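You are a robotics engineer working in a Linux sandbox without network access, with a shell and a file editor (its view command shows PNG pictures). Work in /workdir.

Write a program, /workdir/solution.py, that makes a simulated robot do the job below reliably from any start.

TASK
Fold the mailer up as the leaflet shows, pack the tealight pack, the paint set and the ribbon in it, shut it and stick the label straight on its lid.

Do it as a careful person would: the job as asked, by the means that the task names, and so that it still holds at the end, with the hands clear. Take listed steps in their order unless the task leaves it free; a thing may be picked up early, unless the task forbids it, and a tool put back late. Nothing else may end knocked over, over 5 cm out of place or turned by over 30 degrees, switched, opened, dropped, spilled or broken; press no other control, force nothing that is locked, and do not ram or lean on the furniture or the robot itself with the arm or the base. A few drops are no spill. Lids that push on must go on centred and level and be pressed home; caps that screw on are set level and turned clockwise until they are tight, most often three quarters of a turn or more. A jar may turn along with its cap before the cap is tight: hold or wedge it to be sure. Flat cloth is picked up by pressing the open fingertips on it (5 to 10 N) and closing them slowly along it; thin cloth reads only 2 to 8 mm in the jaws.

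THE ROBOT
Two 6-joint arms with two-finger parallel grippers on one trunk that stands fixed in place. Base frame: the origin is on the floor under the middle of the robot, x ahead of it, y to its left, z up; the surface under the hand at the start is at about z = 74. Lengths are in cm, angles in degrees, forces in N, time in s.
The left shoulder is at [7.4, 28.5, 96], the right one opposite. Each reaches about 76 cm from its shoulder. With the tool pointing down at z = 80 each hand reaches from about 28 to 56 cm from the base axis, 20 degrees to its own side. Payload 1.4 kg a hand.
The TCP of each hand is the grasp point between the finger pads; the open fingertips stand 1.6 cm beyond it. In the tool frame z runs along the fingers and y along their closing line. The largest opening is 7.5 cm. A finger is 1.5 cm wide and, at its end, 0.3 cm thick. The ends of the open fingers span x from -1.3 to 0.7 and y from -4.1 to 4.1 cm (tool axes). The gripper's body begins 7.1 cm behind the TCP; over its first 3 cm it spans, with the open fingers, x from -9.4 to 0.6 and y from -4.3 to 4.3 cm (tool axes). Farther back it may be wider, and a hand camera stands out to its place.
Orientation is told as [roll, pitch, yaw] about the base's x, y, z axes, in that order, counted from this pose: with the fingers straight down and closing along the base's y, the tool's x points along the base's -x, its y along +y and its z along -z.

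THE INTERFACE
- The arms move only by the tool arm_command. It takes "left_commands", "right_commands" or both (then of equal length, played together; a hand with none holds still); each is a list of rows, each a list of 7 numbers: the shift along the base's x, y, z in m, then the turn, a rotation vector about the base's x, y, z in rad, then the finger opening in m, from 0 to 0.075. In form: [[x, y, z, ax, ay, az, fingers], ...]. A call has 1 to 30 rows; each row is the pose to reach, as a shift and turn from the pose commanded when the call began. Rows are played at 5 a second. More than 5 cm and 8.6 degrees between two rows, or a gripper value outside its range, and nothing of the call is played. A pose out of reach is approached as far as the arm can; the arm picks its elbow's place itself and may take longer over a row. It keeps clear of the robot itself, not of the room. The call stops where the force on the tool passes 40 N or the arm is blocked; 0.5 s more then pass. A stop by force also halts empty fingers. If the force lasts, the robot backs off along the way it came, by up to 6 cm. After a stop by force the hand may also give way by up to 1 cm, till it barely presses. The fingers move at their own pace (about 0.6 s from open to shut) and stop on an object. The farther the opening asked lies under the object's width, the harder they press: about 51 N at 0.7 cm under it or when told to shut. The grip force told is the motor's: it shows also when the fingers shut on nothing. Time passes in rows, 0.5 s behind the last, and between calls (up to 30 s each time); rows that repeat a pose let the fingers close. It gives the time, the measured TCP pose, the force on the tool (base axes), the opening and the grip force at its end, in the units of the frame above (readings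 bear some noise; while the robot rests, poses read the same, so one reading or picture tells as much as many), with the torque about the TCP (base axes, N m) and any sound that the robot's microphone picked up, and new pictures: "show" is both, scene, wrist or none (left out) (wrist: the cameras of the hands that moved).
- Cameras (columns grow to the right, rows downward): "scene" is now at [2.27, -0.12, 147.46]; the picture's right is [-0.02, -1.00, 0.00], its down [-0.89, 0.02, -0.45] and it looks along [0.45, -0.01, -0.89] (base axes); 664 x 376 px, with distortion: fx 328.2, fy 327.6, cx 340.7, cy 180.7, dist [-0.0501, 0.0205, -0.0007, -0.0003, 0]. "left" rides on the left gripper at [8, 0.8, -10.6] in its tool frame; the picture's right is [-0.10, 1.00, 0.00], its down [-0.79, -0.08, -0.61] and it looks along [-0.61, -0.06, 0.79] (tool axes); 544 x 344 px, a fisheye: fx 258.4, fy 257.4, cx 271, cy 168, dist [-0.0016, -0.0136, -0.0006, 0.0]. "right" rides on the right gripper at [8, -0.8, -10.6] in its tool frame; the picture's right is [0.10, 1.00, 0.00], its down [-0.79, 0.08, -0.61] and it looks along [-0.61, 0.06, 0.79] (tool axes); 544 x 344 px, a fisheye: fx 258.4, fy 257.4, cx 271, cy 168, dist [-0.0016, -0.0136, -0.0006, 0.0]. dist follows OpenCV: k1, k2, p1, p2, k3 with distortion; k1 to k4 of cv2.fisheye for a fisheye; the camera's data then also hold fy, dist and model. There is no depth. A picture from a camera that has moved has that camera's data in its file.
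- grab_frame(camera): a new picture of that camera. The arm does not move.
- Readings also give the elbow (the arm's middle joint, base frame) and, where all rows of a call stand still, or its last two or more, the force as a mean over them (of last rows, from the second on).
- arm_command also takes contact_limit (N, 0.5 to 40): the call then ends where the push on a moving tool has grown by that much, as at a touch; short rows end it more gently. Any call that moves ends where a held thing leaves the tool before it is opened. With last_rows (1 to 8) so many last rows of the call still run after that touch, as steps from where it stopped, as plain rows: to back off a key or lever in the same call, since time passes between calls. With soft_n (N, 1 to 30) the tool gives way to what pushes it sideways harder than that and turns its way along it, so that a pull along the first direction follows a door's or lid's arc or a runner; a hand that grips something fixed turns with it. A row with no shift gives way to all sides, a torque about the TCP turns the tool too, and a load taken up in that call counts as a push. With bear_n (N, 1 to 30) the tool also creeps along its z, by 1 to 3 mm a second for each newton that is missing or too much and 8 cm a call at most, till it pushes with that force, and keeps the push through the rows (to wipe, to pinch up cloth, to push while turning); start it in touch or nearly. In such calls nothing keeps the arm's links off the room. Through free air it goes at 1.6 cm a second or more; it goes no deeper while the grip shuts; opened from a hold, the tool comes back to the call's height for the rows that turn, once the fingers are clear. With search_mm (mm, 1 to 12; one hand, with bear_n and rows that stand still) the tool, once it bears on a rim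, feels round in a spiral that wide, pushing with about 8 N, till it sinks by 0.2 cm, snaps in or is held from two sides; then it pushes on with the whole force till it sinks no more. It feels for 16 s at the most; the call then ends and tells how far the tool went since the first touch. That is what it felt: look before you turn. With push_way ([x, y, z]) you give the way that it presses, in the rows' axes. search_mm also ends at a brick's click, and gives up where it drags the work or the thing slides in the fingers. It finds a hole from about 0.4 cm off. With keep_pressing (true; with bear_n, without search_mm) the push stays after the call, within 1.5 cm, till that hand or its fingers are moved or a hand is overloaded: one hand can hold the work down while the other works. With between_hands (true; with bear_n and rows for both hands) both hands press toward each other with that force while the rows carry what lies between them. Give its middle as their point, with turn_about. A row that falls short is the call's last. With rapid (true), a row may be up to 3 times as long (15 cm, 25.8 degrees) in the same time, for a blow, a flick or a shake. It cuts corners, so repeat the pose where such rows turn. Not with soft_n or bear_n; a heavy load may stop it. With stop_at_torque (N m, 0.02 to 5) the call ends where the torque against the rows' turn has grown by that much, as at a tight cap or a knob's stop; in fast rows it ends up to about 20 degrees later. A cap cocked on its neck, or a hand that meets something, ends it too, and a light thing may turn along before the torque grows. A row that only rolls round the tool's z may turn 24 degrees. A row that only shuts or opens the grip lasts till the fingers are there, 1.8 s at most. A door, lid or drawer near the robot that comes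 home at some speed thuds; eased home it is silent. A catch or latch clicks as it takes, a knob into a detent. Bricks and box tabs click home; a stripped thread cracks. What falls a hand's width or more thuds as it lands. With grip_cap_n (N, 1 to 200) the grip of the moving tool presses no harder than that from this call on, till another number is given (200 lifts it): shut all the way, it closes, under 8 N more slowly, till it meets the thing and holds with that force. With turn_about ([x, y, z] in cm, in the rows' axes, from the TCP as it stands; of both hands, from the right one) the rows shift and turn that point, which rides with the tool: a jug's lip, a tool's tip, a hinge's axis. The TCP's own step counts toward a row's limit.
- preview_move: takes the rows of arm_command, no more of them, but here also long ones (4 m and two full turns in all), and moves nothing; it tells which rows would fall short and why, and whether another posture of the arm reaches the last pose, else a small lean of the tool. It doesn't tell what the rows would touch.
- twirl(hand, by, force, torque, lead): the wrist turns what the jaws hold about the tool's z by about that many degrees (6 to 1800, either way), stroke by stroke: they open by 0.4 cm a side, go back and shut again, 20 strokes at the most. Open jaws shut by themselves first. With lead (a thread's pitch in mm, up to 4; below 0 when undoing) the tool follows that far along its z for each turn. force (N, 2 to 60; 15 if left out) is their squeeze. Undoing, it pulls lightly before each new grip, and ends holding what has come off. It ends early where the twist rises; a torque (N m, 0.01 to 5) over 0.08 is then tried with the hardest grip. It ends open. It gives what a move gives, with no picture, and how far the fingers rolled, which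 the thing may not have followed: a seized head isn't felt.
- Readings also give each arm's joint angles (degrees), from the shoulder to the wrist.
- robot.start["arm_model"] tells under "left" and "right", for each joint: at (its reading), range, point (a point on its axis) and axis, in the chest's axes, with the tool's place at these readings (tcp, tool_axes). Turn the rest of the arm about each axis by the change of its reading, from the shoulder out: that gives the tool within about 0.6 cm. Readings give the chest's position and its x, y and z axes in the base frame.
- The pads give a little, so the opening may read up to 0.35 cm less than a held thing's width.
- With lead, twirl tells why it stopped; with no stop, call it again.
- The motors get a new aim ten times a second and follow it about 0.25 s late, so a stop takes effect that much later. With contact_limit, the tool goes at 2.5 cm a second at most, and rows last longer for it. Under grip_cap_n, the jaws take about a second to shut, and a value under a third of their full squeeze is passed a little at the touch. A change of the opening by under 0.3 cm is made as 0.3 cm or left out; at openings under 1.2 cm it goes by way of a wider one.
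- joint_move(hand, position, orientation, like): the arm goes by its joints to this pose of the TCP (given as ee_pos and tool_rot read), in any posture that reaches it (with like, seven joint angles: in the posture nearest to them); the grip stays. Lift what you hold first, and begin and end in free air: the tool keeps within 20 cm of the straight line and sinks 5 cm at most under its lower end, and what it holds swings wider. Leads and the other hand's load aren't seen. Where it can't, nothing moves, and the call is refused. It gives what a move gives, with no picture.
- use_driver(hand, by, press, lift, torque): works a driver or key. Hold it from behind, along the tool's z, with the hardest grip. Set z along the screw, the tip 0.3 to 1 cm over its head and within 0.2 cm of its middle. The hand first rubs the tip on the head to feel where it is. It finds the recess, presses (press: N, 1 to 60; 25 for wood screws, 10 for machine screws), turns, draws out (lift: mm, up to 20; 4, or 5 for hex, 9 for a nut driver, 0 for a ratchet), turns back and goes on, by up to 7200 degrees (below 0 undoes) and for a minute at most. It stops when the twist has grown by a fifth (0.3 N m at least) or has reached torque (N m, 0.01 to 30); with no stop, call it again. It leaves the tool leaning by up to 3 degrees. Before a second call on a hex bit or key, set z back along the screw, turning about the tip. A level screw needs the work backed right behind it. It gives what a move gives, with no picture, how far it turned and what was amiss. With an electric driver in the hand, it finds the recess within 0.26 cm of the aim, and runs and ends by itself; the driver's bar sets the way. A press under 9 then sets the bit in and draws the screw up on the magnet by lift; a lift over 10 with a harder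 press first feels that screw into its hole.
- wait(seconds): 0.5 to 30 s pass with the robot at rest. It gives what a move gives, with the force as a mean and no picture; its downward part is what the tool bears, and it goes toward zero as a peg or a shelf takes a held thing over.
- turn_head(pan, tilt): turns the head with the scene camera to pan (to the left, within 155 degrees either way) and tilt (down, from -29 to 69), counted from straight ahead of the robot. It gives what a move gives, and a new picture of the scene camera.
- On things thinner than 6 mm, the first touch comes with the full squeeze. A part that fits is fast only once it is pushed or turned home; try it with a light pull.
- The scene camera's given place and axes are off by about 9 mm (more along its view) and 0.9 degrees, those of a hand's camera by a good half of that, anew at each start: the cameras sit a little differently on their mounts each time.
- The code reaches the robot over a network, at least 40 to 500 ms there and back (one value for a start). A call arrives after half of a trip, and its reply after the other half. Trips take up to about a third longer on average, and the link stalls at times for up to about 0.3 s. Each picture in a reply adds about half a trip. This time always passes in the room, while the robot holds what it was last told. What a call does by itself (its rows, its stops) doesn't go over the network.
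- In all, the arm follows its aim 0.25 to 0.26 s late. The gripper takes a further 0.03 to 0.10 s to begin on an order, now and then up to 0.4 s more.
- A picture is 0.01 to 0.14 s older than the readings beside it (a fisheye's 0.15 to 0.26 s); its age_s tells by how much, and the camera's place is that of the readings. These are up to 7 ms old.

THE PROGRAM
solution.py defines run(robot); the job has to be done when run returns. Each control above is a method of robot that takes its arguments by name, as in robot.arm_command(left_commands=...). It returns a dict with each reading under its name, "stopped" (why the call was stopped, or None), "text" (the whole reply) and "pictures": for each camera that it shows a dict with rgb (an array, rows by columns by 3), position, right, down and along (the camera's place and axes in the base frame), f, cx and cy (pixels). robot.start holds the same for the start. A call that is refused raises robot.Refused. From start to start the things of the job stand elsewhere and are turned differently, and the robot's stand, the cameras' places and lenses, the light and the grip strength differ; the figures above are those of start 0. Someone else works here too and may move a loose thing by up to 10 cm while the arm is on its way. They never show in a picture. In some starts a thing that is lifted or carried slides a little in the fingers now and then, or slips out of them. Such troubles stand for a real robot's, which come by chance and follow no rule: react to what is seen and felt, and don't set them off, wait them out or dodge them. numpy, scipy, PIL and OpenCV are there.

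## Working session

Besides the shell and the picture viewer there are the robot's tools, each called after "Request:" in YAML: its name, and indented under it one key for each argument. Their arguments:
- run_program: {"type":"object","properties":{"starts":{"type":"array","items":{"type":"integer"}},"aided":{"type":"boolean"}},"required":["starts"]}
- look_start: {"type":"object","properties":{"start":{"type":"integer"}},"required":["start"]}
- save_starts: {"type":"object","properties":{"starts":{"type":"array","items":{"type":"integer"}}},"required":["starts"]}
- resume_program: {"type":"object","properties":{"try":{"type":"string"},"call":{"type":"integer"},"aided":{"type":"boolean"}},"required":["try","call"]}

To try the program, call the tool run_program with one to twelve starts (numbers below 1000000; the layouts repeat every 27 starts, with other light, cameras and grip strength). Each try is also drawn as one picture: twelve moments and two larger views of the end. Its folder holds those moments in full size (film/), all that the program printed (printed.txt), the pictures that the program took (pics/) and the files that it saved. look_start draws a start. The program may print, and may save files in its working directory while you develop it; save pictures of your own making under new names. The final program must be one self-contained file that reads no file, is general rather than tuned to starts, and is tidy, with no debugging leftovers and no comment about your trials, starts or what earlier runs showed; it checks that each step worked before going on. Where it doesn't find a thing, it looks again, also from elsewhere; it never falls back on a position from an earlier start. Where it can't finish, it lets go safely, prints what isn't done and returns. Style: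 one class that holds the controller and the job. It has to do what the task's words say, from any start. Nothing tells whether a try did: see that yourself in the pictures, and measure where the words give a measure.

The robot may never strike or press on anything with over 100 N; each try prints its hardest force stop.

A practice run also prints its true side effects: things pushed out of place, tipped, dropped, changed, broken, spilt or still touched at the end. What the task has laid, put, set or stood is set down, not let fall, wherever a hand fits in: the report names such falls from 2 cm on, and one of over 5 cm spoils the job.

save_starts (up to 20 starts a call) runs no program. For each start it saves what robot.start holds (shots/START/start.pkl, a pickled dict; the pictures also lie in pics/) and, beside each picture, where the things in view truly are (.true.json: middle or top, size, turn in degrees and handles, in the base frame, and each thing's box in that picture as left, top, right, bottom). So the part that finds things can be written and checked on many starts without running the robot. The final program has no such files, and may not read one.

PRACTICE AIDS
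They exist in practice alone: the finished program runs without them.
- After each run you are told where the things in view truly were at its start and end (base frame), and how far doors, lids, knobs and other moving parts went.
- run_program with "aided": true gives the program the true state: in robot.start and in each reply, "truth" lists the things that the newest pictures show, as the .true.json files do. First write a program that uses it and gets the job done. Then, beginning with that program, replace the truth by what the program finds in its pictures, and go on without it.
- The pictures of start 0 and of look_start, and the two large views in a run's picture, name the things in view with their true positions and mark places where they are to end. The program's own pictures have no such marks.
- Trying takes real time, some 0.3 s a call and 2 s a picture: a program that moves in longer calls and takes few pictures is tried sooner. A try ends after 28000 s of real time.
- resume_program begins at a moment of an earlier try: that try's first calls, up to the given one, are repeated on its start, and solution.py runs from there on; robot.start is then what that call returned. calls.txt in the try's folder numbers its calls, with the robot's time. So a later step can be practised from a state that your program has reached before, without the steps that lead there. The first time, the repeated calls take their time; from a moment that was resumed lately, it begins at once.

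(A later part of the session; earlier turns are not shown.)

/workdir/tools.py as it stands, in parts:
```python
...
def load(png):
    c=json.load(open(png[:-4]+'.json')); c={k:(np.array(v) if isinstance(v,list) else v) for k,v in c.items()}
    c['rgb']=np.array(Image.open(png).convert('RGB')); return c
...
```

```bash
cd /workdir; for f in off.py geo.py dry.py lay.py mont.py snaps.py mk.sh o.sh out.sh; do echo "### $f"; cat $f; done; ls runs | tr '\n' ' '; ls runs/070*; nproc; free -g
```

```text
### off.py
import pickle,sys,types
src=open('/workdir/core.py').read()+open('/workdir/dev.py').read()
exec(src)
class FakeRobot:
    Refused=Exception
    def __init__(s,start): s.start=start
def offline(state="st/cal5.pkl",start=5):
    return Pack(FakeRobot(pickle.load(open(f'/workdir/shots/{start}/start.pkl','rb'))),state)
### geo.py
"""Offline gripper/panel geometry: clearances and drawings, all in the mailer frame."""
from off import *
from scipy.spatial import ConvexHull
FZ=[1.6,0,-2.4,-4.2,-5.2,-7.1]; FX=[-.5,-2,-4,-6,-8,-8]; FT=[.25,.55,1.35,2.1,2.4,2.6]
def boxv(x0,x1,y0,y1,z0,z1): return np.array([(x,y,z) for x in (x0,x1) for y in (y0,y1) for z in (z0,z1)],float)
def cyl(c,ax,r,h0,h1):
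    ax=np.array(ax,float); a=np.cross(ax,[.3,.5,.8]); a/=np.linalg.norm(a); b=np.cross(ax,a)
    return np.array([np.array(c)+ax*h+r*(a*cos(t)+b*sin(t)) for h in (h0,h1) for t in range(0,360,45)])
def parts(hand,g):
    P={}
    for s,n in ((1,'f+'),(-1,'f-')):
        for k in range(5):
            P[n+str(k)]=np.array([(x,s*(g/2+t),FZ[i]) for i in (k,k+1) for x in (.65,FX[i]) for t in (0,FT[i])])
    P['body']=boxv(-9.4,.6,-4.3,4.3,-10.1,-7.1); P['rack']=boxv(-7,-1.5,-6.5,6.5,-9.6,-8)
    P['motor']=cyl([-4.4,0,0],[0,0,1],3.1,-27,-10); y=.8*SIDE[hand]
    P['cam']=boxv(6.5,10.5,y-2,y+2,-13.5,-9.5); P['stalk']=boxv(-1.5,7,y-.6,y+.6,-13.2,-12)
    return {k:v-TIP for k,v in P.items()}
_c={}
def cloud(hand,g):
    key=(hand,round(g,1))
    if key not in _c:
        out=[];lab=[]
        for n,v in parts(hand,g).items():
            h=ConvexHull(v); st=.35 if n[0]=='f' and n[2] in '01' else .9
            for a,b,c in v[h.simplices]:
                k=int(max(np.linalg.norm(b-a),np.linalg.norm(c-a),np.linalg.norm(c-b))/st)+1
                p=[a+(b-a)*i/k+(c-a)*m/k for i in range(k+1) for m in range(k+1-i)]; out+=p; lab+=[n[:2] if n[0]=='f' else n]*len(p)
        out=np.array(out); _,i=np.unique((out/.15).round(),axis=0,return_index=True); _c[key]=out[i],np.array(lab)[i]
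    return _c[key]
def frame(name,A):
    p=Job.folded(name,[(0,0,0),(1,0,0),(0,1,0),(0,0,1)],A); return p[0],(p[1:]-p[0]).T
def pdist(name,A,pts):
    o,R=frame(name,A); q=(pts-o)@R; c=np.array(PANELS[name][3],float); e=np.roll(c,-1,0)-c
    d=q[:,None,:2]-c; t=np.clip((d*e).sum(2)/(e*e).sum(1),0,1); D=np.linalg.norm(d-t[...,None]*e,axis=2).min(1)
    cr=d[...,0]*e[:,1]-d[...,1]*e[:,0]; D[(cr>=0).all(1)|(cr<=0).all(1)]=0
    w=abs(q[:,2])-CARD/2; return np.where(D>0,np.hypot(D,np.maximum(w,0)),w)
def local(j,h): 
    return j.local(h['tip']),turn([0,0,-j.box[2]])@h['rot']
def clear(j,A,lim=1.0,**hands):
    out=[]; W={}
    for hand,h in hands.items():
        t,R=local(j,h); c,lab=cloud(hand,h.get('grip',0)); p=W[hand]=c@R.T+t; s=hand[0].upper()+f"m{j.margin(hand,h['tip'],h['rot']):.0f}"
        if p[:,2].min()<lim: s+=f" table:{lab[p[:,2].argmin()]}={p[:,2].min():.1f}"
        w=j.at(p); b=np.hypot(np.maximum(w[:,0]-15,0),np.maximum(w[:,2]-91,0)+np.maximum(84-w[:,2],0))
        if b.min()<3: s+=f" ROBOT:{lab[b.argmin()]}={b.min():.1f}"
        for n in PANELS:
            d=pdist(n,A,p)
            for l in sorted(set(lab[d<lim])): s+=f" {n}:{l}={d[lab==l].min():.1f}"
        out.append(s)
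    if len(W)==2:
        from scipy.spatial import cKDTree
        out.append('hands=%.1f'%cKDTree(W['left']).query(W['right'][::3])[0].min())
    return ' | '.join(out)
def draw(j,A,az=-130,el=25,s=7,size=(380,300),**hands):
    V=np.array([[-sin(az),cos(az),0],[sin(el)*cos(az),sin(el)*sin(az),-cos(el)],[cos(el)*cos(az),cos(el)*sin(az),sin(el)]])
    im=np.full((size[1],size[0],3),255.);zb=np.full(im.shape[:2],-1e9); yy,xx=np.mgrid[:size[1],:size[0]]
    def face(p,col):
        q=(p-[0,0,9])@V.T; px=q[:,:2]*s+[size[0]/2,size[1]/2]; m=np.zeros(im.shape[:2],np.uint8); cv2.fillPoly(m,[px.round().astype(np.int32)],1)
        n=np.cross(q[1]-q[0],q[2]-q[0]); n/=np.linalg.norm(n)+1e-12
        if abs(n[2])<.02: return
        z=q[0,2]-(n[0]*(xx-px[0,0])+n[1]*(yy-px[0,1]))/s/n[2]; k=(m>0)&(z>zb); zb[k]=z[k]; im[k]=np.array(col)*(.55+.45*abs(n@[.3,-.5,.81]))
        if len(p)>3:
            e=np.zeros_like(m); cv2.polylines(e,[px.round().astype(np.int32)],True,1); im[(e>0)&k]=60
    for n in PANELS: face(Job.folded(n,np.c_[PANELS[n][3],np.zeros(len(PANELS[n][3]))],A),(255,170,200))
    for hand,h in hands.items():
        t,R=local(j,h)
        for n,v in parts(hand,h.get('grip',0)).items():
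            for tri in (v@R.T+t)[ConvexHull(v).simplices]: face(tri,(255,200,0) if n=='cam' else (90,120,220) if hand=='left' else (90,190,110))
    return im.astype(np.uint8)
def sheet(ims,cols=3):
    from mont import mont; mont(ims,'/workdir/view/a.png',cols)
### dry.py
"""Dry run of exp.py on an ideal robot without physics."""
import sys,builtins
from off import *
class Dry:
    Refused=Exception
    def __init__(s,n=5):
        s.start=dict(pickle.load(open(f'/workdir/shots/{n}/start.pkl','rb'))); s.start['truth']=[]; s.pose=None; s.t=0
    def arm_command(s,**k):
        r=dict(s.start,stopped=None,text='')
        for h in HANDS:
            a=J[0].arms[h]; t,R=Job.fk(a,a.q)[:2]; r[h+'_ee_pos']=t; e=Rotation.from_matrix(R@DOWN).as_euler('xyz',degrees=True); r[h+'_tool_rot']=e; r[h+'_grip_width']=a.grip
            s.t+=len(k.get(h+'_commands',[]))*.1
        return r
    def grab_frame(s,camera): return s.start
    def wait(s,**k): return s.arm_command()
    turn_head=wait
J=[]; _i=Dev.__init__
def init(s,*a): _i(s,*a); J.append(s); s.reply=s.robot._r.arm_command()
Dev.__init__=init; Dev.snap=Dev.tell=Dev.save=lambda *a,**k:None; Fold.locate=lambda s:None; Dev.ang=lambda s,k:getattr(s,'angles',{}).get(k,60)
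Pack.thing=lambda s,n:dict(centre=[0,0,0],yaw=0,tilt=0)
exec(open('/workdir/exp.py').read())
r=Dry(); exp(r); print('dry ok, calls',J[0].robot.n)
### lay.py
import json,glob,numpy as np,cv2
from core import *
def truth(n):
    T={}
    for f in sorted(glob.glob(f'/workdir/shots/{n}/pics/*.true.json')):
        d=json.load(open(f))
        for t in (d if isinstance(d,list) else d.get('things',d)): T[t['name']]=t
    return T
def rect(t):
    c=np.array(t.get('centre',t.get('top'))[:2]); a,b=np.array(t['size'][:2])/2; R=turn([0,0,t['yaw']])[:2,:2]
    return np.array([(a,b),(-a,b),(-a,-b),(a,-b)])@R.T+c
if __name__=='__main__':
    s=2.0; tiles=[]
    for n in range(27):
        T=truth(n); im=np.full((int(85*s),int(125*s),3),255,np.uint8)
        P=lambda p:np.round(np.stack([(60-np.asarray(p)[...,1])*s,(90-np.asarray(p)[...,0])*s],-1)).astype(np.int32)
        m=T['mailer']; o=OUTLINE@turn([0,0,m['yaw']+90])[:2,:2].T+m['centre'][:2]
        cv2.fillPoly(im,[P(o)],(200,170,255))
        L=T.get('label')
        if L:
            e=L['centre'][0]-21; cv2.line(im,P([e,60]),P([e,-65]),(0,0,0))
            cv2.fillPoly(im,[P(rect(dict(centre=[L['centre'][0]+5,L['centre'][1]],size=[12,11.8],yaw=L['yaw'])))],(80,80,80))
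        if 'paint set' in T and 'ribbon' in T:
            p=np.array(T['paint set']['centre'][:2]); d=np.array(T['ribbon']['centre'][:2])-p
            cv2.fillPoly(im,[P(rect(dict(centre=p,size=[28,13],yaw=np.degrees(np.arctan2(d[1],d[0])))))],(170,210,220))
        for k,c in (('tealight pack',(0,140,255)),('paint set',(0,100,0)),('ribbon',(0,0,200))):
            if k in T: cv2.fillPoly(im,[P(rect(T[k]))],c)
        cv2.line(im,P([15,35]),P([15,-35]),(150,150,150),2); cv2.circle(im,P([40,0]),2,(255,0,0),-1)
        for y in (30,-30): cv2.circle(im,P([6,y]),int(51*s),(220,220,220))
        cv2.putText(im,f"{n} ({m['centre'][0]:.0f},{m['centre'][1]:.0f},{m['yaw']+90:.0f})",(2,12),0,.4,(0,0,0)); cv2.rectangle(im,(0,0),(im.shape[1]-1,im.shape[0]-1),(0,0,0)); tiles.append(im)
    tiles+=[tiles[0]*0+255]*3
    cv2.imwrite('view/a.png',np.vstack([np.hstack(tiles[i:i+6]) for i in range(0,30,6)]))
### mont.py
import sys, numpy as np
from PIL import Image, ImageDraw
def mont(files, out, cols=3, scale=1.0, labels=None):
    ims=[Image.open(f).convert('RGB') if isinstance(f,str) else Image.fromarray(f) for f in files]
    ims=[i.resize((int(i.width*scale),int(i.height*scale)),Image.LANCZOS) for i in ims]
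    w=max(i.width for i in ims);h=max(i.height for i in ims)
    rows=(len(ims)+cols-1)//cols
    M=Image.new('RGB',(w*cols,h*rows))
    for k,i in enumerate(ims):
        M.paste(i,((k%cols)*w,(k//cols)*h))
        lab=labels[k] if labels else (files[k] if isinstance(files[k],str) else str(k))
        d=ImageDraw.Draw(M); d.text(((k%cols)*w+3,(k//cols)*h+3),lab[-40:],fill=(255,255,0))
    M.save(out)
if __name__=='__main__':
    mont(sys.argv[4:],sys.argv[1],int(sys.argv[2]),float(sys.argv[3]))
### snaps.py
import sys,glob,pickle
from core import *
from mont import mont
def lastrun(): return sorted(glob.glob('runs/*'))[-1]
def loadsn(pat='*',run=None): return [(f,pickle.load(open(f,'rb'))) for f in sorted(glob.glob((run or lastrun())+'/snap_'+pat+'.pkl'))]
def crop(c,box,half=95,size=440):
    if c.name!='scene': return cv2.resize(c.rgb[::-1,::-1],None,fx=size/344,fy=size/344,interpolation=cv2.INTER_CUBIC)
    q=Job.project(c,np.array([box[0]+3,box[1],78.])); s=size/(2*half)
    M=np.array([[s,0,size*.79-s*q[0]],[0,s,size/2-s*q[1]]]); return cv2.warpAffine(c.rgb,M,(int(size*1.58),size),flags=cv2.INTER_CUBIC)
if __name__=='__main__':
    pat=sys.argv[1] if len(sys.argv)>1 else '*'; size=int(sys.argv[2]) if len(sys.argv)>2 else 300; cols=int(sys.argv[3]) if len(sys.argv)>3 else 3
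    S=loadsn(pat,sys.argv[4] if len(sys.argv)>4 else None)
    mont([crop(d[0],d[1],size=size) for f,d in S],'view/a.png',cols,1,[f.split('snap_')[1][:-4] for f,d in S])
### mk.sh
#!/bin/sh
cat core.py dev.py ${1:-exp.py} > solution.py
### o.sh
#!/bin/sh
./out.sh 400 | sed -E 's/[lr](fe|be|o|t|i)=-?[0-9]+ //g; s/B=(89|90) //; s/F=(89|90) //'
### out.sh
#!/bin/sh
R=$(ls -d runs/* | tail -1); echo $R; grep . $R/printed.txt | sed -E "s/[lr](fe|be|w|o|t|i)=-?1 //g" | cut -c1-${1:-260}
003_start0 004_start0 005_start0 005_start5 005_start7 006_start0 007_start0 008_start5 009_start5 010_start5 011_start5 012_start5 013_start5 014_start5 015_start5 016_start5 017_start5 018_start5 019_start5 020_start5 021_start5 022_start5 023_start5 024_start5 025_start5 026_start5 027_start5 028_start5 029_start5 030_start5 031_start5 032_start5 033_start5 034_start5 035_start5 036_start5 037_start5 038_start5 039_start5 040_start5 041_start5 042_start5 043_start5 044_start5 045_start5 046_start5 047_start5 048_start5 049_start5 050_start5 051_start5 052_start5 053_start5 054_start5 055_start5 056_start5 057_start5 058_start5 059_start5 060_start5 061_start5 062_start5 063_start5 064_start5 065_start5 066_start5 067_start5 068_start5 069_start5 070_start5 calls.txt
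done.pkl
film
film.png
labelover.pkl
pics
printed.txt
snap_353_088_shut_left.pkl
snap_357_089_up_left.pkl
snap_363_090_over_scene.pkl
snap_364_091_over_right.pkl
snap_366_092_laid_scene.pkl
snap_367_093_laid_right.pkl
snap_374_094_held_scene.pkl
snap_375_095_held_right.pkl
snap_377_096_open_left.pkl
snap_379_097_back_left.pkl
snap_381_098_back_left.pkl
snap_383_099_back_left.pkl
snap_385_100_free_scene.pkl
snap_390_101_done_scene.pkl
snap_391_102_done_right.pkl
solution.py
2
               total        used        free      shared  buff/cache   available
Mem:               3           0           3           0           0           3
Swap:              0           0           0
```

View /workdir/start0/pics/000_scene.png

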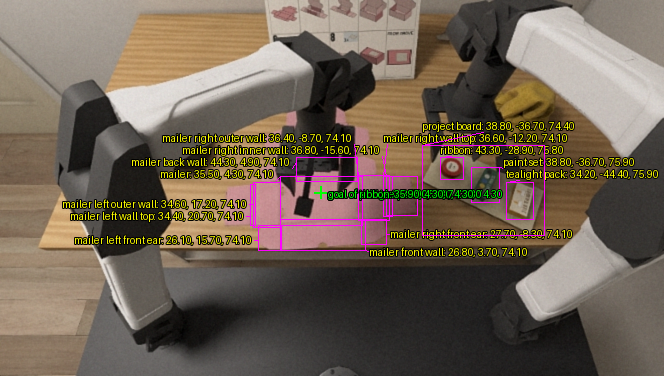

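```bash
cd /workdir; for r in 017 018 020 033 040; do echo "### $r"; sed -n '/^def exp/,$p' runs/${r}_start5/solution.py; grep . runs/${r}_start5/printed.txt | cut -c1-210; done
```

```text
### 017
def exp(robot):
    j = Dev(robot, '/workdir/st/cal5.pkl'); j.show = ['right']
    v = -4; lean = 25; Y = np.array([0, 1., 0]); C = np.array([-5.62, v, .15])
    pm = lambda a: (np.array([-cos(a), 0, sin(a)]), np.array([sin(a), 0, cos(a)]))
    def pose(a, gap=6.8, dz=0, P=0, M=0, **k):
        p, m = pm(a); R = j.F(-m * cos(lean) + Y * sin(lean), -Y); A = np.array([-5.05, v, 0.3 + dz])
        tip = j.at(A + p * gap / 2) - .65 * R[:, 0]
        return dict(tip=tip, rot=R, push=j.W(tip, [0, 0, -P], A, M * Y), **k)
    j.move(right=pose(-3, 7.2, 3, grip=7.4)); j.settle('right'); j.snap('above', 'scene', 'right')
    j.move(right=pose(-3, 7.2, 0, step=1)); j.tell('down')
    j.move(right=pose(-3, 7.2, 0, 20)); j.tell('press')
    j.move(right=dict(grip=0), rest=5, grip_cap_n=15); j.tell('shut'); print(j.reply['right_grip_force'])
    j.move(right=[pose(a, P=20, M=min(28, a * 2)) for a in (3, 9, 15, 21, 27, 33, 38)]); print(j.reply['right_grip_force'], j.reply['right_torque'])
    j.snap('top', 'right')
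    j.move(right=pose(38, P=10, grip=7.5, rows=1), rest=4); j.snap('open', 'right')
    j.move(right=[pose(38), pose(38, dz=4)]); j.snap('up', 'right', 'scene')
    j.save('lifted')
[26] above:  | 42.6 -3.6 74.1 -86.0 0 | R[-8.84,-3.5,3.4] F[-1,-1,0] g7.5
[27] down:  | 42.6 -3.6 74.1 -86.0 0 | R[-8.55,-3.38,0.51] F[-1,-1,1] g7.5
[28] press:  | 42.6 -3.6 74.2 -86.0 0 | R[-9.29,-3.89,-0.12] F[-1,1,19] g7.5
[29] shut:  | 42.5 -3.6 74.2 -86.0 0 | R[-8.93,-3.88,-0.12] F[0,0,18] g6.5
9.9
0.0 [0.04, -0.11, 0.02]
[31] top: F=9 | 42.5 -3.6 74.2 -86.0 0 | R[-6.83,-3.76,1.06] F[1,1,16] g2.9
[33] open: F=9 | 42.5 -3.6 74.2 -86.0 0 | R[-8.4,-3.64,2.74] F[1,0,11] g7.4
[36] up: F=9 | 42.6 -3.6 74.2 -86.0 0 | R[-7.6,-3.33,6.46] F[-1,-1,-1] g7.5
CHECKPOINT lifted call 36 t 92.3
### 018
def exp(robot):
    j = Dev(robot, '/workdir/st/lifted.pkl'); j.show = ['right']
    v = -4; lean = 25; Y = np.array([0, 1., 0]); C = np.array([-5.62, v, .15])
    pm = lambda a: (np.array([-cos(a), 0, sin(a)]), np.array([sin(a), 0, cos(a)]))
    def pose(a, gap=6.8, dz=0, P=0, M=0, H=0, **k):
        p, m = pm(a); R = j.F(-m * cos(lean) + Y * sin(lean), -Y); A = np.array([-5.05, v, 0.3 + dz])
        tip = j.at(A + p * gap / 2) - .65 * R[:, 0]
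        return dict(tip=tip, rot=R, push=j.W(tip, [H, 0, -P], A, M * Y), **k)
    def T(tag):
        j.tell(tag); R = j.where('right')[1]; print('      squeeze', j.reply['right_grip_force'], 'tool angle %.1f' % np.degrees(np.arcsin(abs(R[2, 1]))))
    j.move(right=pose(-3, 7.2, 3, grip=7.4)); j.settle('right'); j.snap('above', 'scene', 'right')
    j.move(right=pose(-3, 7.2, 0, step=1)); j.tell('down')
    j.move(right=pose(-3, 7.2, 0, 20)); j.tell('press')
    j.move(right=dict(grip=0), rest=5, grip_cap_n=8); T('shut')
    j.move(right={}, rest=3); T('wait')
    for a in (3, 9, 15, 21, 27, 33, 38):
        j.move(right=pose(a, P=20, M=min(28, 10 + a * 2), H=3)); T('a%d' % a)
        if j.reply['right_grip_width'] < 5: break
    j.snap('top', 'right')
    j.move(right=pose(a, P=10, grip=7.5, rows=1), rest=4); j.snap('open', 'right')
    j.move(right=[pose(a), pose(a, dz=4)]); j.snap('up', 'right', 'scene')
    j.save('lifted')
[39] above: F=9 | 42.6 -3.6 74.2 -86.0 0 | R[-8.63,-3.46,3.43] F[1,1,-1] g7.5
[40] down: F=9 | 42.6 -3.6 74.2 -86.0 0 | R[-8.56,-3.38,0.6] F[0,-1,0] g7.5
[41] press: F=9 | 42.6 -3.6 74.2 -86.0 0 | R[-9.35,-4.0,-0.16] F[0,0,19] g7.5
[42] shut: F=9 | 42.5 -3.6 74.2 -86.0 0 | R[-8.9,-4.0,-0.16] F[0,-1,19] g6.4
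      squeeze 7.7 tool angle 2.7
[43] wait: F=9 | 42.5 -3.6 74.2 -86.0 0 | R[-8.91,-4.0,-0.16] F[0,1,19] g6.4
      squeeze 7.5 tool angle 2.7
[44] a3: F=15 | 42.5 -3.6 74.2 -86.0 0 | R[-8.5,-3.97,0.25] F[-4,-1,19] g6.4
      squeeze 6.3 tool angle 2.6
[45] a9: F=21 | 42.5 -3.6 74.1 -86.0 0 | R[-8.45,-4.01,0.65] F[-3,0,17] g6.2
      squeeze 9.3 tool angle 8.6
[46] a15: F=28 | 42.5 -3.6 74.1 -86.0 0 | R[-8.29,-3.98,0.99] F[-3,-1,18] g6.2
      squeeze 7.3 tool angle 14.8
[47] a21: F=34 | 42.5 -3.6 74.1 -86.0 0 | R[-8.12,-3.98,1.31] F[-4,-1,18] g6.2
      squeeze 5.8 tool angle 20.8
[48] a27: F=39 | 42.6 -3.6 74.1 -85.0 0 | R[-8.03,-3.97,1.58] F[-4,-1,18] g5.9
      squeeze 8.1 tool angle 27.1
[49] a33: F=44 | 42.6 -3.6 74.1 -85.0 0 | R[-7.84,-3.94,1.82] F[-5,-2,19] g5.9
      squeeze 7.8 tool angle 32.5
[50] a38: F=50 | 42.6 -3.6 74.1 -85.0 0 | R[-7.64,-3.94,2.04] F[-4,0,19] g5.9
      squeeze 7.5 tool angle 37.9
[51] top: F=50 | 42.6 -3.6 74.1 -85.0 0 | R[-7.64,-3.94,2.04] F[-4,0,19] g5.9
[53] open: F=23 | 42.6 -3.6 74.2 -85.0 0 | R[-8.21,-3.86,2.75] F[-3,-1,10] g7.4
[56] up: F=23 | 42.6 -3.6 74.2 -85.0 0 | R[-7.55,-3.37,6.34] F[-1,0,0] g7.5
CHECKPOINT lifted call 56 t 125.3
### 020
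def exp(robot):
    j = Dev(robot, '/workdir/st/lifted2.pkl'); j.show = ['right']
    v = -4; lean = 25; Y = np.array([0, 1., 0]); C = np.array([-5.62, v, .15])
    pm = lambda a: (np.array([-cos(a), 0, sin(a)]), np.array([sin(a), 0, cos(a)]))
    def pose(a, r=3.5, off=0, P=0, M=0, tool=None, **k):
        p, m = pm(a); R = j.F(-pm(tool or a)[0] * cos(lean) + Y * sin(lean), -Y)
        tip = j.at(C + p * r + m * off)
        return dict(tip=tip, rot=R, push=j.W(tip, [0, 0, -P], C, M * Y), **k)
    def T(tag):
        j.tell(tag); R = j.where('right')[1]; print('      squeeze', j.reply['right_grip_force'], 'tool angle %.1f' % np.degrees(np.arcsin(abs(R[2, 1]))), j.reply['right_torque'])
    j.move(right=[pose(70, 10, grip=5), pose(45, 8, -.4)]); j.snap('above', 'scene', 'right')
    j.move(right=pose(45, 3.5, -.4, step=1)); j.snap('down', 'right')
    j.move(right=pose(45, 3.5, 0, P=4, M=20, grip=0, rows=5), rest=5, grip_cap_n=200); T('shut'); j.snap('shut', 'right')
    a = 45
    for top in (95, 120):
        j.move(right=[pose(a, P=6, M=30) for a in range(int(a) + 5, top + 1, 5)]); T('a%d' % top)
        if top == 95:
            j.reply = j.robot.wait(seconds=20); T('wait')
        j.move(right=[pose(a, P=2) for a in np.linspace(top, top / 2 + 3, 8)]); T('back')
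        j.move(right=pose(top / 2 + 3, grip=3.5, rows=1), rest=3); j.snap('open', 'right')
        a = j.ang('F'); j.move(right=pose(a)); j.tell('free')
        j.reply = j.robot.wait(seconds=15); j.tell('wait')
        if top == 120: break
        j.move(right=pose(a, grip=0, rows=3), rest=3)
    j.move(right=pose(a, 10)); j.snap('up', 'right', 'scene')
    j.save('pinched')
[59] above: F=23 | 42.6 -3.6 74.2 -85.0 0 | R[-11.67,-3.96,5.36] F[0,0,0] g5.2
[61] down: F=23 | 42.6 -3.6 74.2 -85.0 0 | R[-8.39,-3.96,2.24] F[0,0,-1] g5.2
[62] shut: F=40 | 43.4 -3.4 74.1 -87.0 0 | R[-8.15,-3.84,2.66] F[-2,0,3] g0.4
      squeeze 12.0 tool angle 44.9 [-0.04, -0.29, -0.02]
[63] shut: F=40 | 43.4 -3.4 74.1 -87.0 0 | R[-8.15,-3.84,2.66] F[-2,0,3] g0.4
[64] a95: F=92 | 43.5 -3.4 74.1 -86.0 0 | R[-4.51,-3.98,4.35] F[0,-1,9] g0.3
      squeeze 60.0 tool angle 3.5 [0.1, -0.22, -0.11]
[65] wait: F=92 | 43.5 -3.4 74.1 -86.0 0 | R[-4.47,-3.94,4.36] F[-1,0,10] g0.3
      squeeze 60.4 tool angle 3.4 [-0.02, -0.18, -0.1]
[66] back: F=48 | 43.6 -3.2 74.2 -86.0 0 | R[-7.39,-3.81,3.26] F[-2,0,4] g0.3
      squeeze 59.5 tool angle 40.7 [-0.09, -0.08, -0.09]
[68] open: F=48 | 43.7 -3.2 74.2 -86.0 0 | R[-7.58,-3.94,3.0] F[0,-1,1] g3.5
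[69] free: F=48 | 43.7 -3.2 74.2 -86.0 0 | R[-7.9,-4.07,2.58] F[0,-1,0] g3.5
[70] wait: F=48 | 43.7 -3.2 74.2 -86.0 0 | R[-7.95,-4.06,2.56] F[0,0,1] g3.5
[72] a120: F=115 | 43.5 -3.1 74.1 -87.0 0 | R[-3.05,-4.15,3.92] F[-1,-1,8] g0.3
      squeeze 59.9 tool angle 26.3 [-0.13, -0.08, -0.12]
[73] back: F=62 | 43.4 -3.0 74.2 -86.0 0 | R[-6.76,-3.88,3.8] F[1,1,1] g0.3
      squeeze 60.4 tool angle 27.8 [-0.05, -0.06, -0.01]
[75] open: F=62 | 43.4 -3.0 74.2 -86.0 0 | R[-6.9,-4.02,3.67] F[0,-1,0] g3.5
[76] free: F=62 | 43.4 -3.0 74.2 -86.0 0 | R[-7.02,-3.91,3.65] F[0,1,1] g3.5
[77] wait: F=62 | 43.4 -3.0 74.2 -86.0 0 | R[-7.12,-3.89,3.58] F[0,2,0] g3.5
[80] up: F=62 | 43.4 -3.0 74.2 -86.0 0 | R[-10.21,-3.87,9.24] F[0,1,-1] g3.5
CHECKPOINT pinched call 80 t 216.4
### 033
def exp(robot):
    j = Fold(robot, '/workdir/st/B.pkl'); j.show = ['right']; j.locate()
    j.box = np.array([41.2, -.3, -1.5])
    hold = lambda a, **k: j.pinch_pose('F', 'left', 6, 30, a, **k)
    out = lambda w, d: {**w, 'tip': w['tip'] - d * w['rot'][:, 2], 'push': [0, 0, 0]}
    def wall(b, f, d=5.3):
        I = lambda *v: np.interp(b, [60, 90, 120, 150, 165], v)
        return j.poke('B', 5.62 + d, -5, {'B': b}, j.lean('right', 0, I(62, 58, 50, 35, 25), 0), gap=I(1, .8, .5, .3, .2), force=f, grip=0)
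    j.move(right=[{**out(j.lidpush('right', 55), 10), 'free': 1}, j.lidpush('right', 55, 0)]); j.snap('behind')
    j.move(right=[j.lidpush('right', b) for b in (70, 85, 100)], left=[hold(a, P=10, M=18) for a in (85, 80, 75)]); j.tell('100')
    j.move(right=[wall(b, b / 20) for b in (115, 130, 140)], left=[hold(a, P=8, M=5) for a in (65, 58, 55)]); j.snap('140')
    for b, f in ((150, 12), (158, 16), (163, 20), (168, 24)):
        j.move(right=wall(b, f), rest=3); j.snap('p%d' % b)
        if j.ang('B') > 159: break
    j.move(right=[wall(b, (b - 80) / 15) for b in (150, 135, 120, 105)] + [j.lidpush('right', b, 0) for b in (85, 65)], left=[hold(a, P=10, M=m) for a, m in ((55, 5), (58, 5), (65, 10), (75, 14), (85, 18), (90, 18))]); j.tell('back')
    j.move(right=out(j.lidpush('right', 65), 10)); j.snap('end'); j.locate(); j.save('B2')
[122] behind: B=79 F=89 lbe=-1 lfe=1 lo=1 lt=1 rbe=-3 rw=8 T=-1 | 41.5 -0.3 74.1 -92.0 0 | R[11.94,-6.93,7.8] F[0,0,1] g0.0
[123] 100: B=106 F=76 lfe=1 lw=1 lo=1 rbe=-3 rfe=92 rw=9 ro=3 | 41.3 -0.4 74.2 -93.0 1 | R[3.78,-6.4,8.54] F[3,0,0] g0.0
[125] 140: B=139 F=56 lfe=1 lw=1 L=-1 rbe=-7 rfe=92 rw=9 ro=5 | 41.3 -0.4 74.1 -93.0 0 | R[1.05,-5.23,4.2] F[3,-1,6] g0.0
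[127] p150: B=144 F=55 lfe=1 lw=1 L=-8 rbe=-17 rfe=92 rw=9 ro=8 | 41.3 -0.4 74.1 -93.0 0 | R[0.6,-5.28,3.63] F[6,-3,12] g0.0
[129] p158: B=148 F=55 lfe=1 lw=1 L=-12 rbe=-26 rfe=92 rw=9 ro=8 | 41.3 -0.4 74.1 -93.0 0 | R[0.26,-5.32,3.15] F[5,-2,17] g0.0
[131] p163: B=151 F=55 lfe=1 lw=1 L=-16 rbe=-35 rfe=92 rw=9 ro=8 | 41.3 -0.4 74.1 -93.0 0 | R[-0.04,-5.42,2.69] F[4,-3,24] g0.0
[133] p168: B=157 F=55 lfe=1 lw=1 L=-26 rbe=-56 rfe=92 rw=2 ro=8 | 41.3 -0.4 74.1 -93.0 0 | R[-0.26,-5.45,2.14] F[6,-3,26] g0.0
[134] back: B=92 F=90 lbe=-34 lfe=1 lt=1 L=-13 rbe=-34 rw=7 T=-1 | 41.4 -0.4 74.1 -93.0 0 | R[10.43,-6.87,8.26] F[-2,1,0] g0.0
[136] end: B=92 F=90 lbe=-34 lfe=1 lw=1 lt=1 rbe=-34 rw=7 | 41.4 -0.4 74.1 -93.0 0 | R[9.99,-16.41,11.85] F[-1,1,0] g0.0
CHECKPOINT B2 call 136 t 309.5
### 040
def exp(robot):
    j = Fold(robot, '/workdir/st/box.pkl'); j.locate(); j.show = ['left']
    def T(tag):
        j.snap(tag, 'left'); print('   ', j.ang('lt'), j.ang('li'), j.ang('lo'), j.reply['left_grip_force'], j.robot.truth and j.ang('B'))
    top = lambda z, P: {**j.wall_hold('left', z, P), 'tip': j.at([0, 9.3, z]), 'rot': j.lean('left', 0, 0, 20)}
    j.move(left=[j.wall_hold('left', 7.5, 0, g=3), top(7.5, 0)], rest=3); j.settle('left'); T('above')
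    for P in (5, 10, 16):
        j.move(left=top(6.6, P), rest=3); T('press%d' % P)
    j.move(left=[top(7.5, 0), j.wall_hold('left', 7.5, 0, g=3), j.wall_hold('left', 1.2, 0, g=3)], rest=2); T('in')
    j.move(left=j.wall_hold('left', 1.2, 2), rest=4); T('squeeze')
    j.move(left=j.wall_hold('left', .6, 0, g=3), rest=2); j.move(left=j.wall_hold('left', .6, 2), rest=4); T('squeeze low')
    j.move(left=j.wall_hold('left', 1.2, 0, g=3), rest=2); T('open'); j.save('box2')
[225] above: lbe=90 lfe=90 li=102 lo=90 lt=77 rbe=90 rfe=90 ri=100 ro=90 rt=81 | 40.4 -5.9 74.2 -91.0 0 | L[-0.03,9.31,7.45] F[-1,0,1] g0.0
    77.0 102.2 89.7 46.7 None
[227] press5: lbe=90 lfe=90 li=97 lw=1 lo=90 lt=83 rfe=90 ri=100 ro=90 rt=81 | 40.4 -5.9 74.1 -91.0 0 | L[-0.29,9.45,6.69] F[-1,0,7] g0.0 heard: click, click
    82.6 96.7 89.6 46.6 None
[229] press10: lbe=90 lfe=90 li=94 lw=1 lo=90 lt=85 rfe=90 ri=100 ro=90 rt=81 | 40.4 -5.9 74.1 -91.0 0 | L[-0.4,9.36,6.54] F[0,0,13] g0.0
    84.8 94.5 90.2 45.7 None
[231] press16: lbe=90 lfe=90 li=91 lw=1 lo=90 lt=88 rfe=90 ri=100 ro=90 rt=81 | 40.4 -5.9 74.1 -91.0 0 | L[-0.49,9.37,6.4] F[0,0,17] g0.0
    88.1 91.2 90.3 45.7 None
[233] in: F=89 lbe=90 lfe=90 li=91 lo=90 lt=88 rfe=90 ri=100 ro=90 rt=81 | 40.4 -5.9 74.1 -91.0 0 | L[0.06,9.42,1.2] F[0,-1,0] g3.0
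    88.3 91.0 89.6 0.1 None
[235] squeeze: F=89 lbe=90 lfe=90 li=92 lo=90 lt=89 rfe=90 ri=100 ro=90 rt=81 | 40.4 -5.9 74.1 -91.0 0 | L[-0.04,9.5,0.98] F[0,2,2] g0.8
    88.8 91.7 89.7 60.1 None
[238] squeeze low: F=89 lbe=90 lfe=90 li=92 lo=90 lt=88 rfe=90 ri=100 ro=90 rt=81 | 40.4 -5.9 74.1 -91.0 0 | L[-0.02,9.55,0.46] F[0,0,3] g0.8
    88.1 92.4 89.7 60.3 None
[240] open: F=89 lbe=90 lfe=90 li=92 lo=90 lt=87 rfe=90 ri=100 ro=90 rt=81 | 40.4 -5.9 74.1 -91.0 0 | L[-0.14,9.9,0.89] F[1,-2,0] g3.0
    87.2 92.1 89.6 0.0 None
CHECKPOINT box2 call 240 t 486.9
```

```bash
cd /workdir; ls view pics | head -50; python3 -c "
import json
d=json.load(open('shots/5/pics/000_scene.true.json'))
d=d if isinstance(d,list) else d.get('things',d)
for t in d: print(t)
" | cut -c1-330 | head -30
```

```text
pics:

view:
a.png
b.png
{'name': 'mailer', 'centre': [42.6, -3.6, 74.1], 'size': [19.6, 11.3, 0.3], 'yaw': -86.0, 'tilt': 0, 'foot_top_z': [74.0, 74.3], 'box': [331, 217, 411, 260]}
{'name': 'tealight pack', 'centre': [42.2, -40.5, 75.9], 'size': [8.2, 4.2, 2.0], 'yaw': -73.0, 'tilt': 0, 'foot_top_z': [74.9, 76.9], 'box': [500, 237, 542, 262]}
{'name': 'mailer inside', 'top': [43.0, -3.6, 74.3], 'size': [15.2, 8.6], 'yaw': -86.0}
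{'name': 'paint set', 'centre': [50.9, -38.3, 75.9], 'size': [8.8, 3.2, 2.0], 'yaw': -80.0, 'tilt': 0, 'foot_top_z': [74.9, 76.9], 'box': [486, 210, 525, 226]}
{'name': 'ribbon', 'centre': [59.6, -36.1, 75.8], 'size': [5.2, 5.2, 1.8], 'yaw': -76.0, 'tilt': 0, 'foot_top_z': [74.9, 76.7], 'box': [480, 181, 502, 199]}
{'name': 'label', 'centre': [54.5, 31.0, 81.5], 'size': [9.0, 6.6, 0.0], 'yaw': -90.0, 'tilt': 0, 'foot_top_z': [81.5, 81.6]}
{'name': 'mailer left front ear', 'centre': [33.0, 7.7, 74.1], 'handles': [[33.3, 9.7, 74.1]], 'moves': 'turns', 'axis': [1.0, 0.08, 0.0], 'pivot': [33.0, 5.2, 74.1], 'now': -0.0, 'shut_open': [90.0, 0.0], 'box': [310, 257, 332, 281]}
{'name': 'mailer front wall', 'centre': [33.8, -4.3, 74.1], 'moves': 'turns', 'axis': [-0.08, 1.0, 0.0], 'pivot': [36.9, -4.0, 74.1], 'now': -0.0, 'shut_open': [90.0, 0.0], 'box': [330, 256, 413, 285]}
{'name': 'mailer left outer wall', 'centre': [41.6, 9.4, 74.1], 'moves': 'turns', 'axis': [1.0, 0.08, 0.0], 'pivot': [41.8, 6.2, 74.1], 'now': -0.0, 'shut_open': [90.0, 0.0], 'box': [310, 238, 332, 257]}
{'name': 'mailer left wall top', 'centre': [41.3, 12.8, 74.1], 'moves': 'turns', 'axis': [1.0, 0.08, 0.0], 'pivot': [41.3, 12.5, 74.1], 'now': 0.0, 'shut_open': [90.0, 0.0], 'box': [303, 242, 306, 255]}
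{'name': 'mailer left inner wall', 'centre': [41.0, 16.3, 74.1], 'handles': [[40.9, 18.6, 74.1]], 'moves': 'turns', 'axis': [1.0, 0.08, 0.0], 'pivot': [41.3, 13.2, 74.1], 'now': 0.0, 'shut_open': [90.0, 0.0], 'box': [278, 241, 304, 255]}
{'name': 'mailer left back ear', 'centre': [50.3, 9.0, 74.1], 'handles': [[49.8, 10.9, 74.1]], 'moves': 'turns', 'axis': [1.0, 0.08, 0.0], 'pivot': [50.7, 6.6, 74.1], 'now': 0.0, 'shut_open': [90.0, 0.0]}
{'name': 'mailer right front ear', 'centre': [34.9, -16.2, 74.1], 'handles': [[35.4, -18.1, 74.1]], 'moves': 'turns', 'axis': [-1.0, -0.08, 0.0], 'pivot': [34.5, -13.7, 74.1], 'now': -0.0, 'shut_open': [90.0, 0.0], 'box': [410, 260, 434, 284]}
{'name': 'mailer back wall', 'centre': [51.4, -2.9, 74.1], 'moves': 'turns', 'axis': [0.08, -1.0, 0.0], 'pivot': [48.2, -3.2, 74.1], 'now': -0.0, 'shut_open': [90.0, 0.0], 'box': [341, 198, 406, 219]}
{'name': 'mailer right outer wall', 'centre': [43.6, -16.6, 74.1], 'moves': 'turns', 'axis': [-1.0, -0.08, 0.0], 'pivot': [43.3, -13.4, 74.1], 'now': -0.0, 'shut_open': [90.0, 0.0], 'box': [407, 218, 438, 261]}
{'name': 'mailer right wall top', 'centre': [43.8, -20.0, 74.1], 'moves': 'turns', 'axis': [-1.0, -0.08, 0.0], 'pivot': [43.8, -19.7, 74.1], 'now': 0.0, 'shut_open': [90.0, 0.0], 'box': [431, 220, 440, 259]}
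```

```bash
cd /workdir; for r in 021 022 023 024 025 026 027 028 029; do echo "### $r"; sed -n '/^def exp/,$p' runs/${r}_start5/solution.py | cut -c1-330; grep -E "CHECKPOINT" runs/${r}_start5/printed.txt | cut -c1-210; done | head -120; python3 lay.py
```

```text
### 021
def exp(robot):
    j = Dev(robot, '/workdir/st/pinched.pkl'); j.show = ['right']
    j.box = j.box + [0.8, 0.6, 0]
    v = -3; Y = np.array([0, 1., 0]); C = np.array([-5.62, v, .15])
    pm = lambda a: (np.array([-cos(a), 0, sin(a)]), np.array([sin(a), 0, cos(a)]))
    def pose(a, r=4.8, off=-.4, M=0, **k):
        p, m = pm(a); R = j.F([np.interp(a, [60, 120], [.6, .3]), .55, -1], -Y)
        tip = j.at(C + p * r + m * off) - .65 * R[:, 0]
        return dict(tip=tip, rot=R, push=j.V(m * M / r), **k)
    j.move(right=[pose(55, 10, grip=0), pose(55, off=-1)], left=[dict(tip=j.at([3.5, 12, 12]), rot=j.F([.1, -.75, -1], [0, 1, 0]), grip=0), dict(tip=j.at([3.5, 4, 2]))])
    j.move(left=dict(tip=j.at([3.5, 4, .6]))); j.move(left=dict(push=[0, 0, -24])); j.snap('hold', 'scene', 'right')
    last = 60
    for top in (135, 150, 165, 180):
        j.move(right=[pose(a, M=33 * min(1, (a - last) / 50)) for a in range(60, top + 1, 5)], left=dict(push=j.V([-2, 0, -24]))); j.snap('a%d' % top, 'right')
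        j.move(right=[pose(a, M=0) for a in range(top, 59, -15)], left=dict(push=j.V([0, 0, -24]))); j.tell('back')
        last = j.ang('F')
    j.snap('end', 'scene', 'right', 'left')
    j.save('flat')
    inner = lambda a, M=0, r=4.8, off=.4: {**pose(a, r, off, -M), 'rot': j.F([0, .55, -1], -Y)}
    j.move(right=[pose(60, 9), inner(110, r=9), inner(110)])
    for low in (60, 30, 10):
        j.move(right=[inner(a, 20) for a in range(90, low - 1, -10)]); j.snap('low%d' % low, 'right')
        j.move(right=[inner(a) for a in range(low, 111, 10)]); j.tell('back')
### 022
def exp(robot):
    j = Dev(robot, '/workdir/st/pinched.pkl'); j.show = ['right']
    j.box = j.box + [0.8, 0.6, 0]
    v = -3; Y = np.array([0, 1., 0]); C = np.array([-5.62, v, .15])
    pm = lambda a: (np.array([-cos(a), 0, sin(a)]), np.array([sin(a), 0, cos(a)]))
    def pose(a, r=4.8, off=-.4, M=0, **k):
        p, m = pm(a); R = j.F([np.interp(a, [60, 120], [.6, .3]), .55, -1], -Y)
        tip = j.at(C + p * r + m * off) - .65 * R[:, 0]
        return dict(tip=tip, rot=R, push=j.V(m * M / r), **k)
    j.move(right=[pose(55, 10, grip=0), pose(55, off=-1)], left=[dict(tip=j.at([3.5, 12, 12]), rot=j.F([.1, -.75, -1], [0, 1, 0]), grip=0), dict(tip=j.at([3.5, 4, 2]))])
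    j.move(left=dict(tip=j.at([3.5, 4, .6]))); j.move(left=dict(push=[0, 0, -18])); j.snap('hold', 'scene', 'right')
    last = 60
    for top in (135, 150, 165, 180):
        j.move(right=[pose(a, M=33 * min(1, (a - last) / 50)) for a in range(60, top + 1, 5)], left=dict(push=j.V([-2, 0, -18]))); j.snap('a%d' % top, 'right')
        j.move(right=[pose(a, M=0) for a in range(top, 59, -15)], left=dict(push=j.V([0, 0, -18]))); j.tell('back')
        last = j.ang('F')
    j.snap('end', 'scene', 'right', 'left')
    j.save('flat')
    inner = lambda a, M=0, r=4.8, off=.4: {**pose(a, r, off, -M), 'rot': j.F([0, .55, -1], -Y)}
    j.move(right=[pose(60, 9), inner(110, r=9), inner(110)])
    for low in (60, 30, 10):
        j.move(right=[inner(a, 20) for a in range(90, low - 1, -10)]); j.snap('low%d' % low, 'right')
        j.move(right=[inner(a) for a in range(low, 111, 10)]); j.tell('back')
### 023
def exp(robot):
    j = Dev(robot, '/workdir/st/pinched.pkl'); j.show = ['right']
    j.box = j.box + [0.8, 0.6, 0]
    v = -3; Y = np.array([0, 1., 0]); C = np.array([-5.62, v, .15])
    pm = lambda a: (np.array([-cos(a), 0, sin(a)]), np.array([sin(a), 0, cos(a)]))
    def pose(a, r=4.2, off=-.4, M=0, **k):
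        p, m = pm(a); R = j.F([np.interp(a, [60, 120], [.6, .3]), .45, -1], -Y)
        tip = j.at(C + p * r + m * off) - .65 * R[:, 0]
        return dict(tip=tip, rot=R, push=j.V(m * M / r), **k)
    j.move(right=[pose(55, 10, grip=0), pose(55, off=-1)], left=[dict(tip=j.at([3.5, 12, 12]), rot=j.F([.1, -.5, -1], [0, 1, 0]), grip=0), dict(tip=j.at([3.5, 4, 2]))])
    j.move(left=dict(tip=j.at([3.5, 4, .6]))); j.move(left=dict(push=j.V([-1, -2, -18]))); j.snap('hold', 'scene', 'right')
    def sweep(f, angles, tag):
        for a in angles:
            j.move(right=f(a)); j.servo('right')
        j.move(right={}); j.tell('%s%d' % (tag, a)); j.arms['right'].bias *= 0
    for top in (135, 155, 178):
        sweep(pose, [*range(90, top, 15), top], 'a')
        j.move(right=[pose(a) for a in range(top, 59, -15)]); j.tell('back')
    j.snap('end', 'scene', 'right', 'left')
    j.save('flat')
    inner = lambda a, M=0, r=4.8, off=.4: {**pose(a, r, off, -M), 'rot': j.F([0, .45, -1], -Y)}
    j.move(right=[pose(60, 9), inner(110, r=9), inner(110)])
    for low in (70, 50, 30, 10):
        sweep(inner, [*range(80, low, -15), low], 'low')
        j.move(right=[inner(a) for a in range(low, 111, 10)]); j.tell('back')
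    j.move(right=[inner(110, r=9), pose(30, 9), pose(30)])
    for top in (90, 120, 150):
        sweep(pose, [*range(45, top, 15), top], 'a')
        j.move(right=[pose(a) for a in range(top, 39, -15)]); j.tell('back')
CHECKPOINT flat call 111 t 260.4
### 024
def exp(robot):
    j = Fold(robot, '/workdir/st/pinched.pkl'); j.locate(); j.tell('start')
    hold = lambda a, **k: j.pinch_pose('F', 'left', 6, 30, a, **k)
    j.move(right=dict(tip=j.at([-8, -22, 16]), rot=j.lean('right', 90, 25, 0), grip=0), left=[hold(61, r=-8, grip=3), hold(61, r=-1)])
    j.settle('left')
    j.move(left=[hold(61), dict(grip=0, rows=2)], rest=3, grip_cap_n=200); j.tell('pinch')
    j.move(left=[hold(61, P=8), hold(75, P=10, M=25), hold(90, P=10, M=28)], rest=2); j.locate(); j.snap('up')
    R = j.lean('right', 90, 25, 0)
    ear = lambda e, f=0, r=3: j.poke('rfe', -5.62 - r, -9.45 - 3.5, {'F': 90, 'rfe': e}, R, force=f)
    j.move(right=[ear(-20, r=9), ear(-20)]); j.tell('before')
    for part in (range(0, 91, 15), range(105, 151, 15), [170]):
        j.move(right=[ear(e, 2) for e in part], rest=2); j.tell('ear%d' % part[-1])
    j.move(right=[ear(135), ear(100), ear(80), ear(80, r=10)]); j.locate(); j.snap('ear', 'scene', 'right')
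    j.save('ear1')
    up = lambda w, dz: {**w, 'tip': w['tip'] + [0, 0, dz]}
    j.move(left=[hold(75, P=5), hold(58), up(hold(55), 3)], right=dict(tip=j.at([17.5, -22, 10]), rot=j.lean('right', 0, 45, 12))); j.snap('lift')
    j.move(right=[dict(tip=j.at([17.5, -17, 2.5])), dict(tip=j.at([17.5, -10.5, 2.5]))]); j.snap('under', 'scene', 'right')
    wing = lambda b, f=2: j.poke('rw', 17.5, -10.8, {'B': b}, j.lean('right', 0, np.interp(b, [15, 40], [45, 58]), 12), gap=np.interp(b, [30, 90], [1.8, .7]), force=f)
    j.move(left=[hold(58), hold(65, P=8), hold(90, P=12, M=28)]); j.snap('down')
    for part in ([25, 35, 45], [55, 65, 75], [85, 95, 105]):
        j.move(right=[wing(b) for b in part], left=hold(90, P=12, M=45), rest=2); j.snap('B%d' % part[-1])
    j.move(left=[hold(70, P=10), hold(55, P=8)]); j.tell('F55')
    for part in ([115, 125], [135], [145]):
        j.move(right=[wing(b) for b in part], rest=2); j.snap('B%d' % part[-1])
    j.move(right=[wing(b, 0) for b in (130, 110, 90, 70)] + [dict(tip=j.at([12, -22, 14]))]); j.move(left=[hold(75, P=10, M=25), hold(90, P=10, M=28)]); j.snap('end')
    j.save('B')
CHECKPOINT ear1 call 94 t 243.9
### 025
def exp(robot):
    j = Fold(robot, '/workdir/st/ear1.pkl'); j.show = ['right']
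    hold = lambda a, **k: j.pinch_pose('F', 'left', 6, 30, a, **k)
    up = lambda w, dz: {**w, 'tip': w['tip'] + [0, 0, dz]}
    j.move(right=dict(tip=j.at([5, -25, 14])))
    j.move(left=hold(90, P=3, M=28)); j.box = np.array([40.5, 0, 0]); j.move(left=hold(90, P=3, M=28, step=1), rest=2); j.tell('moved'); j.locate()
    j.move(left=[hold(75, P=3), hold(58), up(hold(55), 3)], right=dict(tip=j.at([16.5, -20, 8]), rot=j.lean('right', 0, 45, 20))); j.snap('lift')
    j.move(right=[dict(tip=j.at([16.5, -17, 2.5])), dict(tip=j.at([16.5, -10.5, 2.5]))]); j.snap('under', 'scene', 'right')
    wing = lambda b, f=2: j.poke('rw', 16.5, -10.8, {'B': b}, j.lean('right', 0, np.interp(b, [15, 40], [45, 58]), np.interp(b, [15, 60], [20, 12])), gap=np.interp(b, [30, 90], [1.8, .7]), force=f)
    j.move(left=[hold(58), hold(65, P=8), hold(90, P=12, M=28)]); j.snap('down')
    for part in ([25, 35, 45], [55, 65, 75], [85, 95, 105]):
        j.move(right=[wing(b) for b in part], left=hold(90, P=12, M=45), rest=2); j.snap('B%d' % part[-1])
```

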